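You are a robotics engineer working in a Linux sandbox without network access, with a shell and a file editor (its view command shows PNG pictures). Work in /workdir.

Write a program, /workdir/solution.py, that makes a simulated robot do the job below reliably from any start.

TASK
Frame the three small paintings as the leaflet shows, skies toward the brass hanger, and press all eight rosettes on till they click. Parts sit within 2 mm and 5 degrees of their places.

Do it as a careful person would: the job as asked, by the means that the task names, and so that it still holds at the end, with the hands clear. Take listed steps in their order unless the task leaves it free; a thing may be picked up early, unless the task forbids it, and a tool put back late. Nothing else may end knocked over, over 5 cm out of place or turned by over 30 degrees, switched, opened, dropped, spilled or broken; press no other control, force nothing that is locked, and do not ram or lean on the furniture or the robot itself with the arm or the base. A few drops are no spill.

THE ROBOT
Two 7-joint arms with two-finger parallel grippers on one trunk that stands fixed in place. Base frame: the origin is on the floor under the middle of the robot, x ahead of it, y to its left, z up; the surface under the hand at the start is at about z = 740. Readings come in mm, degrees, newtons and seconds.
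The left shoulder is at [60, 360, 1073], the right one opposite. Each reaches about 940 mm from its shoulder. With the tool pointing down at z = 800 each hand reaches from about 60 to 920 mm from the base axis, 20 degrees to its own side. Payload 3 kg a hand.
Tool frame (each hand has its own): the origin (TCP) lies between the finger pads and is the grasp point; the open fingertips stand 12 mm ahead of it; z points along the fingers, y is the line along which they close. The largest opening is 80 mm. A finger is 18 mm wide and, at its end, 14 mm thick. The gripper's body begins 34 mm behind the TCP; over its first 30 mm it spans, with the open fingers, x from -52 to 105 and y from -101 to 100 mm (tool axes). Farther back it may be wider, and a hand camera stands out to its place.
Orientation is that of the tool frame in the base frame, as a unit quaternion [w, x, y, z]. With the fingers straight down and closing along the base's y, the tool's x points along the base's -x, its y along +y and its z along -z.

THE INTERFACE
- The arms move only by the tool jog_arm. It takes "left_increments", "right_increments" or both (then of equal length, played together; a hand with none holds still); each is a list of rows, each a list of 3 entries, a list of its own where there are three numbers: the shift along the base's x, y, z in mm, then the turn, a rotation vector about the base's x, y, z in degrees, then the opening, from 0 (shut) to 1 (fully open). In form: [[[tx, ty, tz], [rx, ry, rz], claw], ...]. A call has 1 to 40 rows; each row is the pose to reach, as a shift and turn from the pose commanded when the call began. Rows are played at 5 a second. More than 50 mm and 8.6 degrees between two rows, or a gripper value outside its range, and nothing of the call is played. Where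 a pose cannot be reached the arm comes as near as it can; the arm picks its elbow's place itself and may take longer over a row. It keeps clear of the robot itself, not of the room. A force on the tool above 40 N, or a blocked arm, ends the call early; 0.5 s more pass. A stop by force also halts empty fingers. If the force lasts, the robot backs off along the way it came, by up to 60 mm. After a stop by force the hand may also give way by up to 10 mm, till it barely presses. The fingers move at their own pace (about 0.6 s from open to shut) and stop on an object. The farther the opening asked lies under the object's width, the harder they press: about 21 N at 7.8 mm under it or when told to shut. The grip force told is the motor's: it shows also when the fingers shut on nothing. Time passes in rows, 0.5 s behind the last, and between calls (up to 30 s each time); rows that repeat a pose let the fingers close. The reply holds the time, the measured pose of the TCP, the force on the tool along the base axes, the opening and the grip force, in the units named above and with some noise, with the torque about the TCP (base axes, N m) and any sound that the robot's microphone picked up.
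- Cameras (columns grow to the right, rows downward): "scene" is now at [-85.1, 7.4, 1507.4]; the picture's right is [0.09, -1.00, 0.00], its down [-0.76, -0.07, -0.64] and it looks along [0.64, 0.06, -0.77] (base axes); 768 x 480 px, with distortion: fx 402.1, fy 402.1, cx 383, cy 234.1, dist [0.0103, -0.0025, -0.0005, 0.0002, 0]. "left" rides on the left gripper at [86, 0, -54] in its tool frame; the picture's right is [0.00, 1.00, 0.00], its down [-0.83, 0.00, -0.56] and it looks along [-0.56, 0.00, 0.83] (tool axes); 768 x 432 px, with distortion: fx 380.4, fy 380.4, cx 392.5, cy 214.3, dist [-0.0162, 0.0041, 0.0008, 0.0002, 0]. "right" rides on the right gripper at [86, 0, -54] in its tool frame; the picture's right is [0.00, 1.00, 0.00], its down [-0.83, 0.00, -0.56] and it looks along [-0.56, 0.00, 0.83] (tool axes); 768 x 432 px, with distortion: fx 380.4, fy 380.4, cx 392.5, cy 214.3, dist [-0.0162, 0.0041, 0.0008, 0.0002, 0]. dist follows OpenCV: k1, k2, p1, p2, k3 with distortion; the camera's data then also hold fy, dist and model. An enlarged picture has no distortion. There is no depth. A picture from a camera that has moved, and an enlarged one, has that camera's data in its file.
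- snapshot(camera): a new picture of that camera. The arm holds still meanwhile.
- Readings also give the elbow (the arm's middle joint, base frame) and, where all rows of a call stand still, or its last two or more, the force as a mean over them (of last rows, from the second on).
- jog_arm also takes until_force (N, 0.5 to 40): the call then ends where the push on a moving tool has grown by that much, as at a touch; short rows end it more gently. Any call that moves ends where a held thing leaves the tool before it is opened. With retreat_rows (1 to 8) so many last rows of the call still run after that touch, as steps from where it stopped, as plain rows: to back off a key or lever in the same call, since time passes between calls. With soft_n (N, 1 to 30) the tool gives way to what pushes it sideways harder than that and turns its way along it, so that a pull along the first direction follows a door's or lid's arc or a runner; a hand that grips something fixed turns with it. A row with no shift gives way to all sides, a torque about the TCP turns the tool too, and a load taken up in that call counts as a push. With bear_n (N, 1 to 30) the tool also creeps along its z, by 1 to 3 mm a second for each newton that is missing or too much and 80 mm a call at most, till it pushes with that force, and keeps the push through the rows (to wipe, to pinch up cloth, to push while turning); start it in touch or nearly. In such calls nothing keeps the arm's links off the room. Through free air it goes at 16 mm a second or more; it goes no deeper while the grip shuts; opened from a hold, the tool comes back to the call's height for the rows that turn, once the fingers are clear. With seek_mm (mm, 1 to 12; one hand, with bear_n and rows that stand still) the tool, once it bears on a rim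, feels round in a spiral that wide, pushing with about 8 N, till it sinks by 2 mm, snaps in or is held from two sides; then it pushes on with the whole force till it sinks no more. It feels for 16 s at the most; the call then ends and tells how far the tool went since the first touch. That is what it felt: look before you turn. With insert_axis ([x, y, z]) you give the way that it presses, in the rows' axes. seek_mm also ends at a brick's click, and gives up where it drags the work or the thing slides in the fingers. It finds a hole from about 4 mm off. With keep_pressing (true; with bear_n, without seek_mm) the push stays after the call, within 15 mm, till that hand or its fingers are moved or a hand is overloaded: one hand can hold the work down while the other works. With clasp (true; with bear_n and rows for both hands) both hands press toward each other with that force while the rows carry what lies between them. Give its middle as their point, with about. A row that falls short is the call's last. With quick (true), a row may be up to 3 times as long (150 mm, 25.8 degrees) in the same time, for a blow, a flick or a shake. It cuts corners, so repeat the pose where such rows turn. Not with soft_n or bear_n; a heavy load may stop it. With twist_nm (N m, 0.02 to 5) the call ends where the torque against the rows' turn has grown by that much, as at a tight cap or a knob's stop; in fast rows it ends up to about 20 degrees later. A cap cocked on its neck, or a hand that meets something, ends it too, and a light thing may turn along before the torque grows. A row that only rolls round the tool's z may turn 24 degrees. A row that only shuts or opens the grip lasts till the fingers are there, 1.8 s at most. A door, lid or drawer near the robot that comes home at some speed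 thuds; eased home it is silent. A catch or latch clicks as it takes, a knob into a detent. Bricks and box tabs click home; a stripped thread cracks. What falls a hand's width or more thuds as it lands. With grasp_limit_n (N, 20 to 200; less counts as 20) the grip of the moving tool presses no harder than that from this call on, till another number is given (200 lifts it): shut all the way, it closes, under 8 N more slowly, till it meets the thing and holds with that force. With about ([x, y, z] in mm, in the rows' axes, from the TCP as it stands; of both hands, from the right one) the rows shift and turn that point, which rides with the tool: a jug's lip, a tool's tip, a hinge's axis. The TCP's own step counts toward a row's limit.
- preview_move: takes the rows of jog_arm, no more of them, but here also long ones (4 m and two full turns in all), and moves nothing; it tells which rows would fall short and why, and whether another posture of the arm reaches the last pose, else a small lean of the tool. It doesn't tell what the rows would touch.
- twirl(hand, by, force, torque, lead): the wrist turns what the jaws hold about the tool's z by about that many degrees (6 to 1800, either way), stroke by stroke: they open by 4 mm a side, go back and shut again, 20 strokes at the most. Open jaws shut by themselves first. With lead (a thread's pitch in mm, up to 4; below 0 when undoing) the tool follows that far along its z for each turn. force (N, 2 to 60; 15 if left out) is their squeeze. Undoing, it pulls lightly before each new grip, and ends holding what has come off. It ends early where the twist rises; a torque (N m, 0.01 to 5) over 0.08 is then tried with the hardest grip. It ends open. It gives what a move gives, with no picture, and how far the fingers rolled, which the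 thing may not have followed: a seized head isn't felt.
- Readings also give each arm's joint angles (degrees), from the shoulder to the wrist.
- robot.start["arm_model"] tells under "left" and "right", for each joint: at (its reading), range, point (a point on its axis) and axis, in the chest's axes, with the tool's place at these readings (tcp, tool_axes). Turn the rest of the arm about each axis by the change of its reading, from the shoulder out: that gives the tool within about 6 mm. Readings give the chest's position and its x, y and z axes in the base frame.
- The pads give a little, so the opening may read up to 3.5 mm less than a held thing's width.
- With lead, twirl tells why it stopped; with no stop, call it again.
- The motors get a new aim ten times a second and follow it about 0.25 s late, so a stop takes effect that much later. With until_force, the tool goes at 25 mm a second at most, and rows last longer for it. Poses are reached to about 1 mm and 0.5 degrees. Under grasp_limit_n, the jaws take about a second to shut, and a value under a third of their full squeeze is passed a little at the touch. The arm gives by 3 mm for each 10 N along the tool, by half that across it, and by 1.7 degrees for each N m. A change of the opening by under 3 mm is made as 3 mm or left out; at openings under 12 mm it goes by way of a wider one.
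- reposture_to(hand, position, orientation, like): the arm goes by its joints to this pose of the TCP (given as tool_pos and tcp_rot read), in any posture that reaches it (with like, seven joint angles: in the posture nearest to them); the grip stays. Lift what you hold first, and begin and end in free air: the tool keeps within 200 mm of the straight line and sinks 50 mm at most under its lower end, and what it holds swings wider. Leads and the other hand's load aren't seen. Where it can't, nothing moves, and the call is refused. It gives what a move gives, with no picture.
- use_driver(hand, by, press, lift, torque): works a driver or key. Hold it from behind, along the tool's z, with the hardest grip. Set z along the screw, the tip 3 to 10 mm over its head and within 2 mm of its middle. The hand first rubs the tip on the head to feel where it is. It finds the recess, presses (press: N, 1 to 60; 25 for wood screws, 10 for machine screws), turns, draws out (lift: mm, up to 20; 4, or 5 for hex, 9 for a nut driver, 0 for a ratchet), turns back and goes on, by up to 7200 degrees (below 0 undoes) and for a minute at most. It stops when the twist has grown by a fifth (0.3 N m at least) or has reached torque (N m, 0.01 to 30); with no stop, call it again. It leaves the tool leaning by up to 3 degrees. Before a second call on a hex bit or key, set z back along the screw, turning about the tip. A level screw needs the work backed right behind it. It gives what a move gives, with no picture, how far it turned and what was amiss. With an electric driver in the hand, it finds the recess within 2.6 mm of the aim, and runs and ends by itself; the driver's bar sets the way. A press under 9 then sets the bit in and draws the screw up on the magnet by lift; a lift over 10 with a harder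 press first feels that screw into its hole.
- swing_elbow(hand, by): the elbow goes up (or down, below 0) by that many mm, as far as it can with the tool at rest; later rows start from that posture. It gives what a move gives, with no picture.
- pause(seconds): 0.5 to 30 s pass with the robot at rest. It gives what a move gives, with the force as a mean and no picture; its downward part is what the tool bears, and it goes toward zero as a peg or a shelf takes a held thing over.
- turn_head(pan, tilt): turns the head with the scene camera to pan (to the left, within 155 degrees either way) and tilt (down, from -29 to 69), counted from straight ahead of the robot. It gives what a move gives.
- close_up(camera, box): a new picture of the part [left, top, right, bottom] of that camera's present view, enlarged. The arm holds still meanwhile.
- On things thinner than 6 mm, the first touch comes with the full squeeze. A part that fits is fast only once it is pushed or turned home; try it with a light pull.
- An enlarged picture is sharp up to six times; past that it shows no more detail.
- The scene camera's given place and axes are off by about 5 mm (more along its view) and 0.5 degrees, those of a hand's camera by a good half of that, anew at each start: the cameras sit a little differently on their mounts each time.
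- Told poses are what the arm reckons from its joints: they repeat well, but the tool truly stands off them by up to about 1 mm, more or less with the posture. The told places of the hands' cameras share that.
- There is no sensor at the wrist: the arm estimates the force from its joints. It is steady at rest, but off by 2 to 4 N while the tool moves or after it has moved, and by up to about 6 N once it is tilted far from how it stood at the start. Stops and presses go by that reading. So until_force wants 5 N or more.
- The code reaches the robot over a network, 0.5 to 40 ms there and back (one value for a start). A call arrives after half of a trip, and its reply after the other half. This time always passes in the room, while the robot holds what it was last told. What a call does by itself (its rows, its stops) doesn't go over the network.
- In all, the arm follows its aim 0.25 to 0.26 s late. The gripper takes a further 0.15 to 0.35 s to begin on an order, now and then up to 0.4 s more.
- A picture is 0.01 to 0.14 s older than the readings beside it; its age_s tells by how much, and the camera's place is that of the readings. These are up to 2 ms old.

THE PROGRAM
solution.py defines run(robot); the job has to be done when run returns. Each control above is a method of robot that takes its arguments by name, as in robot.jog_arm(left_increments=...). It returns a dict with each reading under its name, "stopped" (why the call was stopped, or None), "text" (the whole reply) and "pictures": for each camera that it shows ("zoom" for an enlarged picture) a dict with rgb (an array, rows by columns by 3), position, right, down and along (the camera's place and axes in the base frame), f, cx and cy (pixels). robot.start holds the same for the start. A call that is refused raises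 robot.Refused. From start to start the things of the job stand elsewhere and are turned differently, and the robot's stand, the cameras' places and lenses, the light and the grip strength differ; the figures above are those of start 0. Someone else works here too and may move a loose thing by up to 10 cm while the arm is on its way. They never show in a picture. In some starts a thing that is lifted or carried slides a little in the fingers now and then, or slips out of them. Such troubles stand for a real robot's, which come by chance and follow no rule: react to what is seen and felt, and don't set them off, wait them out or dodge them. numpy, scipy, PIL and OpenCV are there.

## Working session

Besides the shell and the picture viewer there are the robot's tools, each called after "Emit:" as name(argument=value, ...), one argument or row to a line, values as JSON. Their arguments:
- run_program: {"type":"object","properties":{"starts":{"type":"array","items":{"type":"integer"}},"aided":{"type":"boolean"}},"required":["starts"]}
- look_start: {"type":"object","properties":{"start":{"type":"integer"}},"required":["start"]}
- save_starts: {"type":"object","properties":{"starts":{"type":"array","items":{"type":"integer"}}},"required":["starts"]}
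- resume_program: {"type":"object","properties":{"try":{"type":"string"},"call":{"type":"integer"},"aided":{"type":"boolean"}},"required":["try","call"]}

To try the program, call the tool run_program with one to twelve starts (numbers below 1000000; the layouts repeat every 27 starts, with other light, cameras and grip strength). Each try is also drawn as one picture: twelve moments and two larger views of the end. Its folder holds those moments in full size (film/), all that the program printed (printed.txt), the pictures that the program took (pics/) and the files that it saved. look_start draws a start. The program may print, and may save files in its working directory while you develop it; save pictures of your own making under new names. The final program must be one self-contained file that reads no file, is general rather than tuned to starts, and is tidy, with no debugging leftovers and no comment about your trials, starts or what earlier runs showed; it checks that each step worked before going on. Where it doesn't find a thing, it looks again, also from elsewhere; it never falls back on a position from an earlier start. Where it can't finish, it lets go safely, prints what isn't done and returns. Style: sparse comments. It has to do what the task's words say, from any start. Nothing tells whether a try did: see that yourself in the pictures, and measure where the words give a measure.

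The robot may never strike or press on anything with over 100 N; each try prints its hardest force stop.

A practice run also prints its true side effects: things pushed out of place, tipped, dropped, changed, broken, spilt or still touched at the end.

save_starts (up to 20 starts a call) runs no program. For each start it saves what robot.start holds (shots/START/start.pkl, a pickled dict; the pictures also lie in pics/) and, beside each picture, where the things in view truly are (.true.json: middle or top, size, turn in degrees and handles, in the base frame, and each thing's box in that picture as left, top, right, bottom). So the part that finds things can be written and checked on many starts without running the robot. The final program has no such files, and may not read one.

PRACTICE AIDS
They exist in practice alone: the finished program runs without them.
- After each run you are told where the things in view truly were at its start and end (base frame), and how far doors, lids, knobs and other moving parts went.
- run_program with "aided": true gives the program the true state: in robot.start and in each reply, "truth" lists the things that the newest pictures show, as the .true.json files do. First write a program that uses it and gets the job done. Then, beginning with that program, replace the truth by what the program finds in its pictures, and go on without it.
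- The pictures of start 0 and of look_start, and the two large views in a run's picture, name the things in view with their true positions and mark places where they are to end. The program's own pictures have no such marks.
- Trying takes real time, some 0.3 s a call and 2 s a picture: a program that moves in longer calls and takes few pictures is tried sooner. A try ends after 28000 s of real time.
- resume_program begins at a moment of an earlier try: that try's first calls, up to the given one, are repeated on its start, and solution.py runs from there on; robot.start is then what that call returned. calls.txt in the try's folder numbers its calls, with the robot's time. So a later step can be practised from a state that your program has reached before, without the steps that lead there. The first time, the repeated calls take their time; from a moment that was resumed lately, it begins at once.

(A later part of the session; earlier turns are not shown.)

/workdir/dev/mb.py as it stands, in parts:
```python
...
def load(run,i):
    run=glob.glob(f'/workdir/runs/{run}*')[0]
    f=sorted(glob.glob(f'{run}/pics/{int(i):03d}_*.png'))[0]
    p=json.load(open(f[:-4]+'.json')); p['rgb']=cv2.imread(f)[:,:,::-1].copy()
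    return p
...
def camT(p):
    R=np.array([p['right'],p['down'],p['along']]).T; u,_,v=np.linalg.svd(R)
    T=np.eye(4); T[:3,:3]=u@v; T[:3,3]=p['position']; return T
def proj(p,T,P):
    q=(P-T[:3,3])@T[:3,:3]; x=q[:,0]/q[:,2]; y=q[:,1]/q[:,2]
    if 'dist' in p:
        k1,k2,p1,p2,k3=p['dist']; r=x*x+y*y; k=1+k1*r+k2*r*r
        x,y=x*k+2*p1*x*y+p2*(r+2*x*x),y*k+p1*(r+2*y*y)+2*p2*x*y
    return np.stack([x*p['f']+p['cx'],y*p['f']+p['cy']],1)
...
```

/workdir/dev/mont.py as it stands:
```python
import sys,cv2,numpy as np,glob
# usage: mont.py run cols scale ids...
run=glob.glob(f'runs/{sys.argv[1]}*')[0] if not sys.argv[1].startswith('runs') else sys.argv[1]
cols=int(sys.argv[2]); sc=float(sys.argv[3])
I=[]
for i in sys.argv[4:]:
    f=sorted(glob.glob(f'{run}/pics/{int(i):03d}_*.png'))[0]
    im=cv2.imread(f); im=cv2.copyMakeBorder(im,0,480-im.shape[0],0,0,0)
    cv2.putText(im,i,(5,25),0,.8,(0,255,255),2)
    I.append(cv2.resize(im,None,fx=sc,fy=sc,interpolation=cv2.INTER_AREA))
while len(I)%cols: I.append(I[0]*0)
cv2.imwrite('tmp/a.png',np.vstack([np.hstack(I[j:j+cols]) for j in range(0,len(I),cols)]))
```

View /workdir/tmp/a.png

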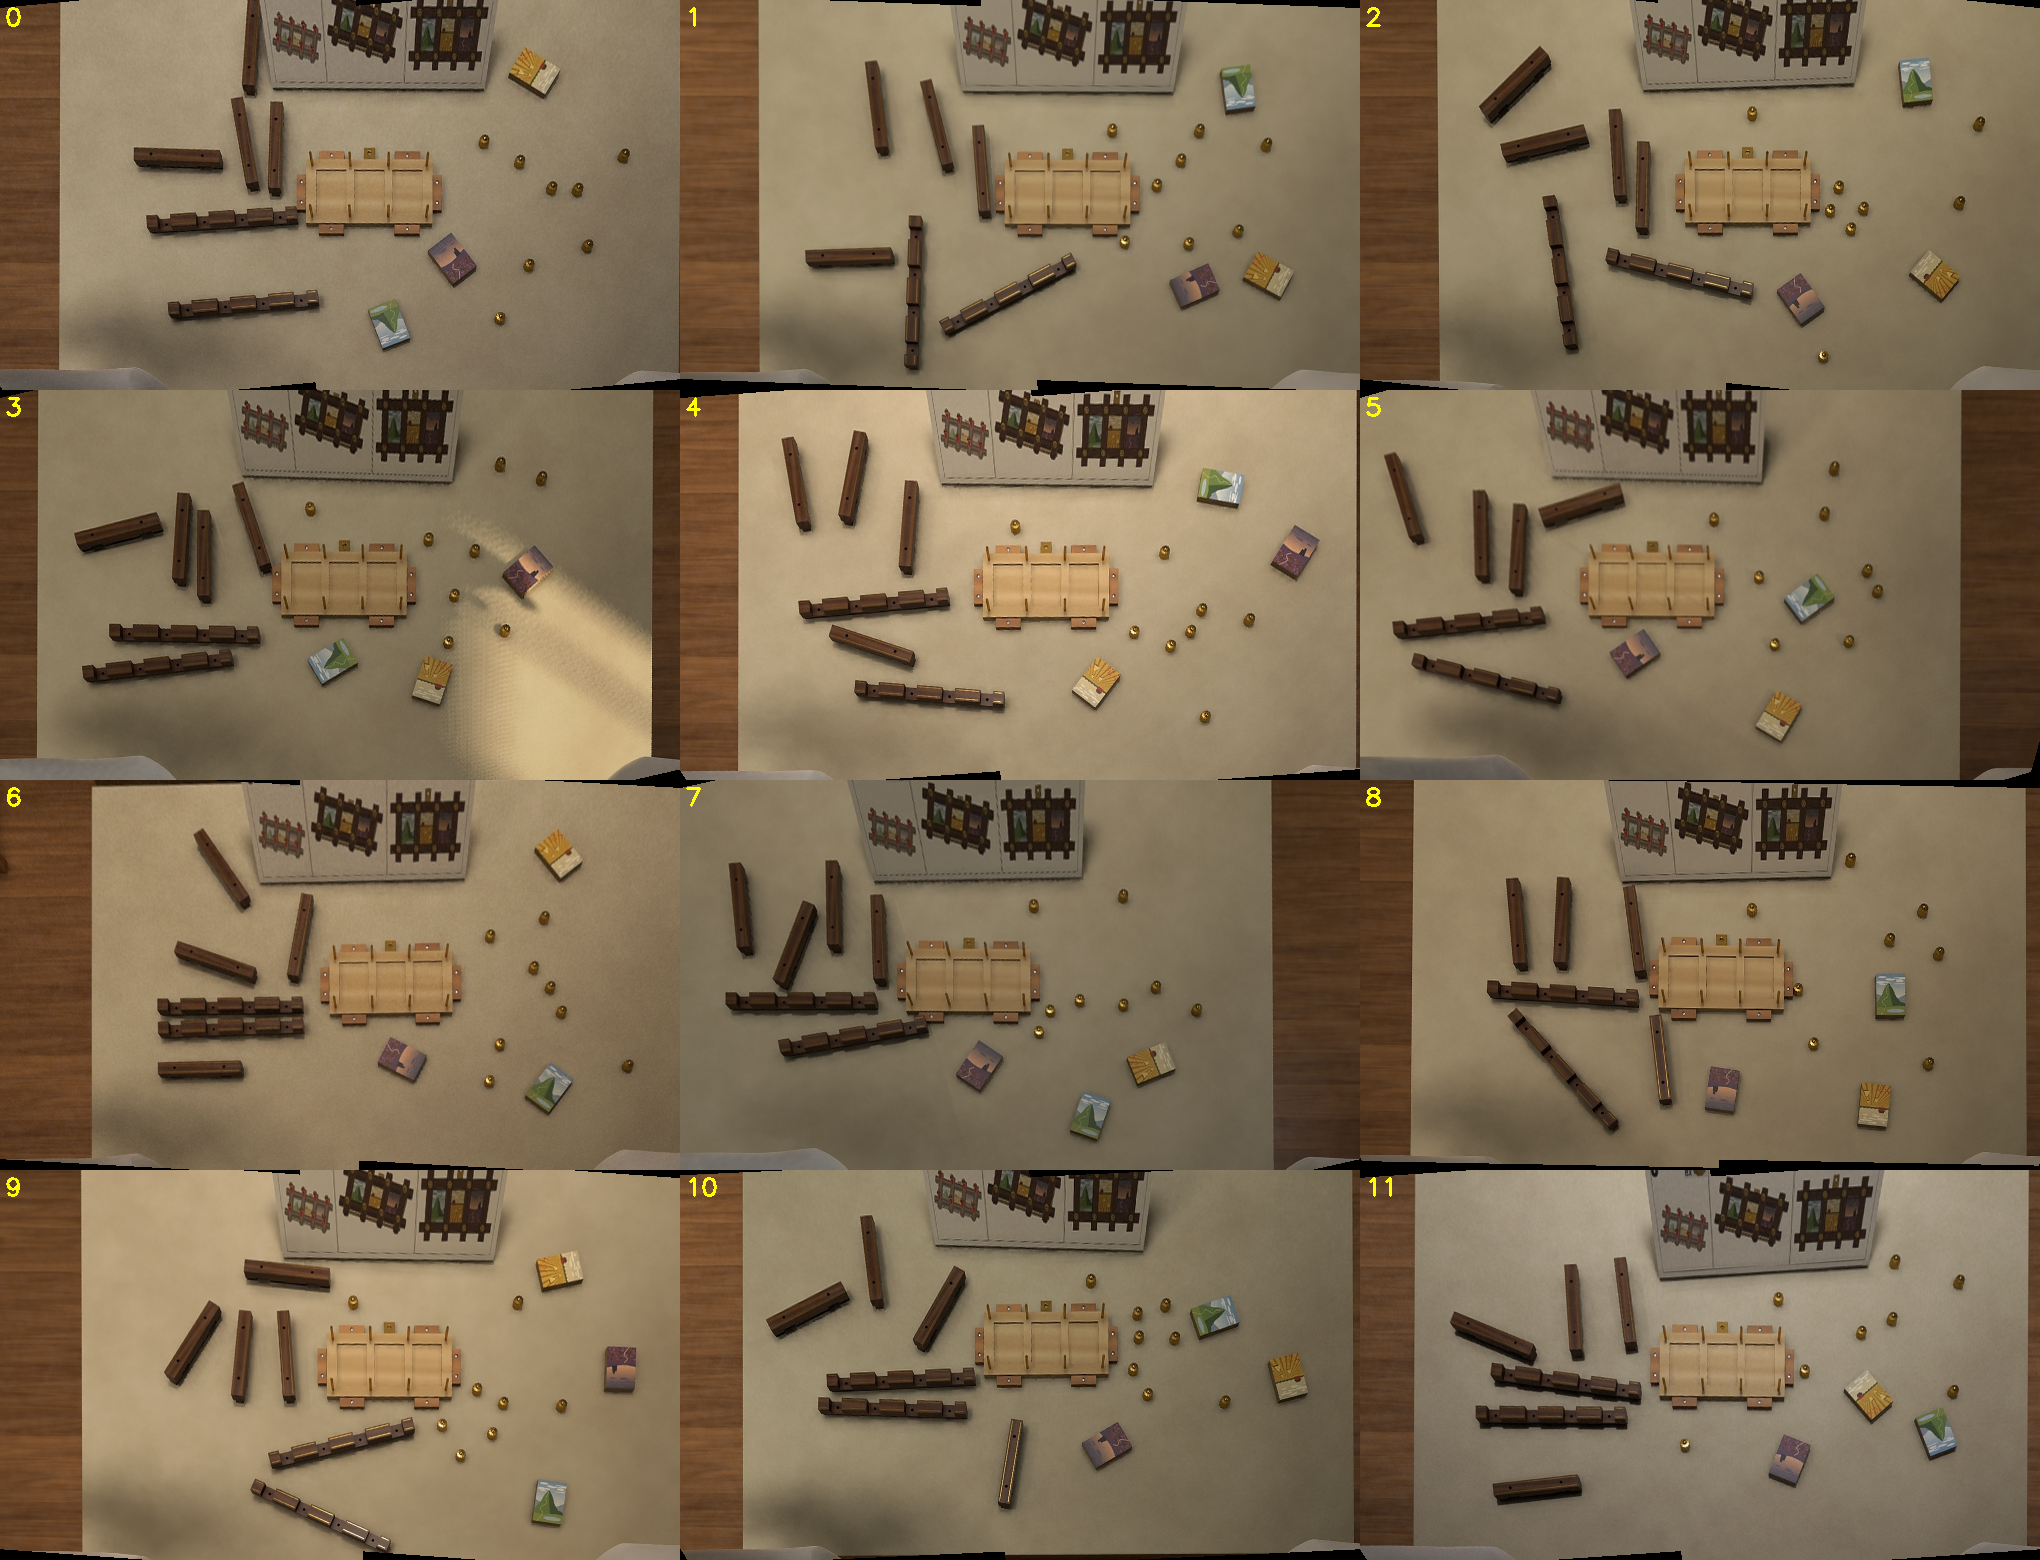

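```bash
cd /workdir; python3 dev/mont.py 007 2 1 145 182 185 186 127 127; cp tmp/a.png tmp/b.png; python3 dev/mont.py 005 2 1 61 68 88 90; python3 - <<'E'
import cv2,numpy as np
a=cv2.imread('tmp/b.png'); b=cv2.imread('tmp/a.png')
a[960:,768:]=b[:480,768:]
im=np.vstack([a,b[480:]])
cv2.imwrite('tmp/a.png',((im/255.)**.7*255).astype('u1'))
E
cat dev/t6.py
```

```text
from mb import *
p=load('003',3); T=camT(p)
uv=np.array([[120,22],[678,46],[624,452],[114,420],[131,66],[660,89],[612,443],[124,411],[128,247],[636,272]],float)
def pts(x):
    X,Y,yaw,lean,w,h,m,b,t,mid=x
    L=[[w/2,h],[-w/2,h],[-w/2,0],[w/2,0],[w/2-m,t],[m-w/2,t],[m-w/2,b],[w/2-m,b],[w/2-m,mid],[m-w/2,mid]]
    P=np.array([[v*np.sin(np.radians(lean)),u,v*np.cos(np.radians(lean))] for u,v in L])
    M=T6([X,Y,742,0,0,yaw]); return P@M[:3,:3].T+M[:3,3]
o=least_squares(lambda x:(proj(p,T,pts(x))-uv).ravel(),[900,13,0,20,420,290,10,10,260,130]); print(np.round(o.x,1),np.round(o.fun,1)); print(np.round(pts(o.x)))
q=load('004',8); print(back(q,camT(q)@T6([-0.04,0.44,-2.09,0.07,-0.18,0.24]),[[300,379],[500,377]],742))
```

View /workdir/tmp/a.png

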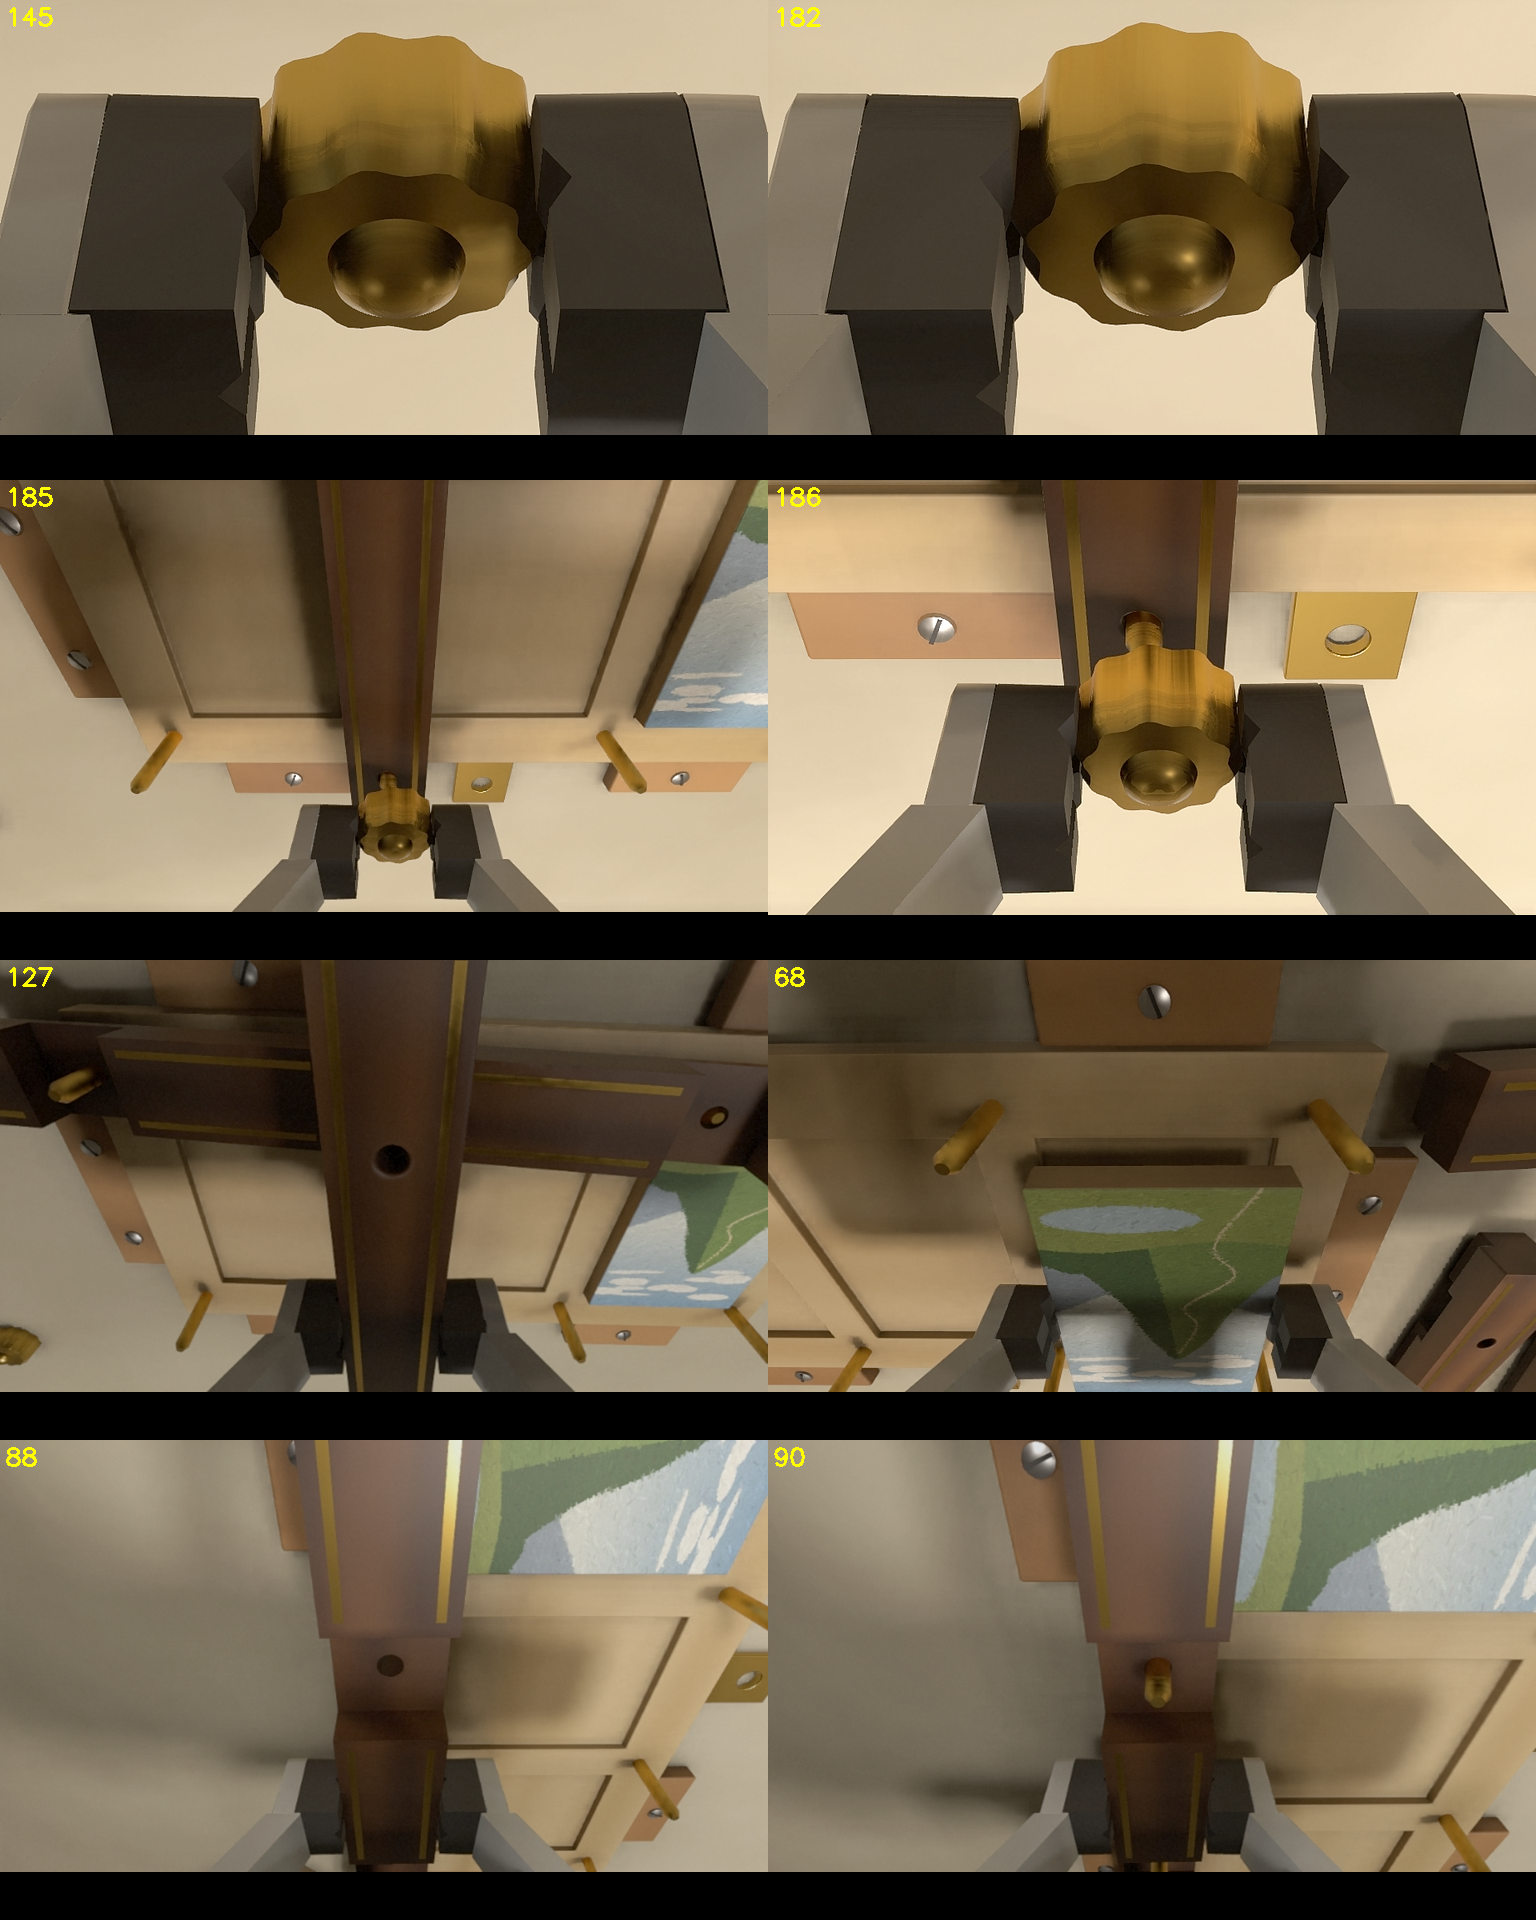

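```bash
cd /workdir; cat > dev/t8.py <<'E'
import sys; sys.path.insert(0,'dev')
from mb import *
np.set_printoptions(precision=2,suppress=True,linewidth=200)
def samp(tiles,P):
    out=np.full((len(P),3),np.nan)
    for p in tiles:
        uv=proj(p,camT(p),P).astype('f4'); m=(uv[:,0]>0)&(uv[:,0]<767)&(uv[:,1]>0)&(uv[:,1]<p['rgb'].shape[0]-1)
        out[m]=p['rgb'][uv[m,1].round().astype(int),uv[m,0].round().astype(int)]
    return out
def feat(c):
    L=np.log(c+10); return np.stack([L.mean(-1),L[...,0]-L[...,1],L[...,1]-L[...,2]],-1)
I=[]
for s in range(12):
    f=sorted(glob.glob(f'runs/008_start{s}/pics/*_zoom.png'))
    X,Y=np.meshgrid(np.arange(1000,290,-2.),np.arange(760,-600,-2.),indexing='ij')
    P=np.c_[X.ravel(),Y.ravel(),np.full(X.size,746)]
    O=[]
    for g in f:
        p=json.load(open(g[:-4]+'.json')); p['rgb']=cv2.imread(g)[:,:,::-1]
        O.append(samp([p],P))
    print(s,'tile ratio',np.nanmedian(O[0]/(O[1]+1e-3),0),'table',np.nanmedian(O[1],0),np.nanmedian(feat(O[1]),0),p['f'])
    o=np.where(np.isnan(O[1]),O[0],O[1]).reshape(X.shape+(3,)); F=feat(o); F-=np.nanmedian(F.reshape(-1,3),0)
    F=np.nan_to_num(F).astype('f4')
    if s in (3,7,9,11): I.append(np.hstack([np.clip(128+F[...,k]*g,0,255) for k,g in ((0,100),(1,300),(2,200))]))
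cv2.imwrite('tmp/a.png',np.vstack(I).astype('u1'))
E
python3 dev/t8.py
```

```text
0 tile ratio [1. 1. 1.] table [137. 121.  97.] [4.85 0.11 0.2 ] 805.0
1 tile ratio [1. 1. 1.] table [138. 123.  96.] [4.85 0.1  0.22] 888.8
2 tile ratio [1. 1. 1.] table [134. 120.  91.] [4.82 0.11 0.24] 848.7
3 tile ratio [1. 1. 1.] table [126. 112.  86.] [4.76 0.12 0.25] 679.9
4 tile ratio [1. 1. 1.] table [167. 148. 115.] [5.03 0.12 0.22] 825.5
5 tile ratio [1. 1. 1.] table [124. 109.  83.] [4.74 0.12 0.24] 634.6
6 tile ratio [1. 1. 1.] table [143. 122.  91.] [4.85 0.15 0.26] 876.6
7 tile ratio [0.98 0.98 0.98] table [114. 103.  81.] [4.69 0.1  0.21] 686.6
8 tile ratio [1. 1. 1.] table [127. 110.  84.] [4.75 0.13 0.24] 899.0
9 tile ratio [1. 1. 1.] table [157. 136. 102.] [4.94 0.13 0.26] 866.6
10 tile ratio [1. 1. 1.] table [118. 106.  83.] [4.71 0.1  0.22] 855.3
11 tile ratio [1. 1. 1.] table [135. 123. 105.] [4.87 0.08 0.15] 828.1
```

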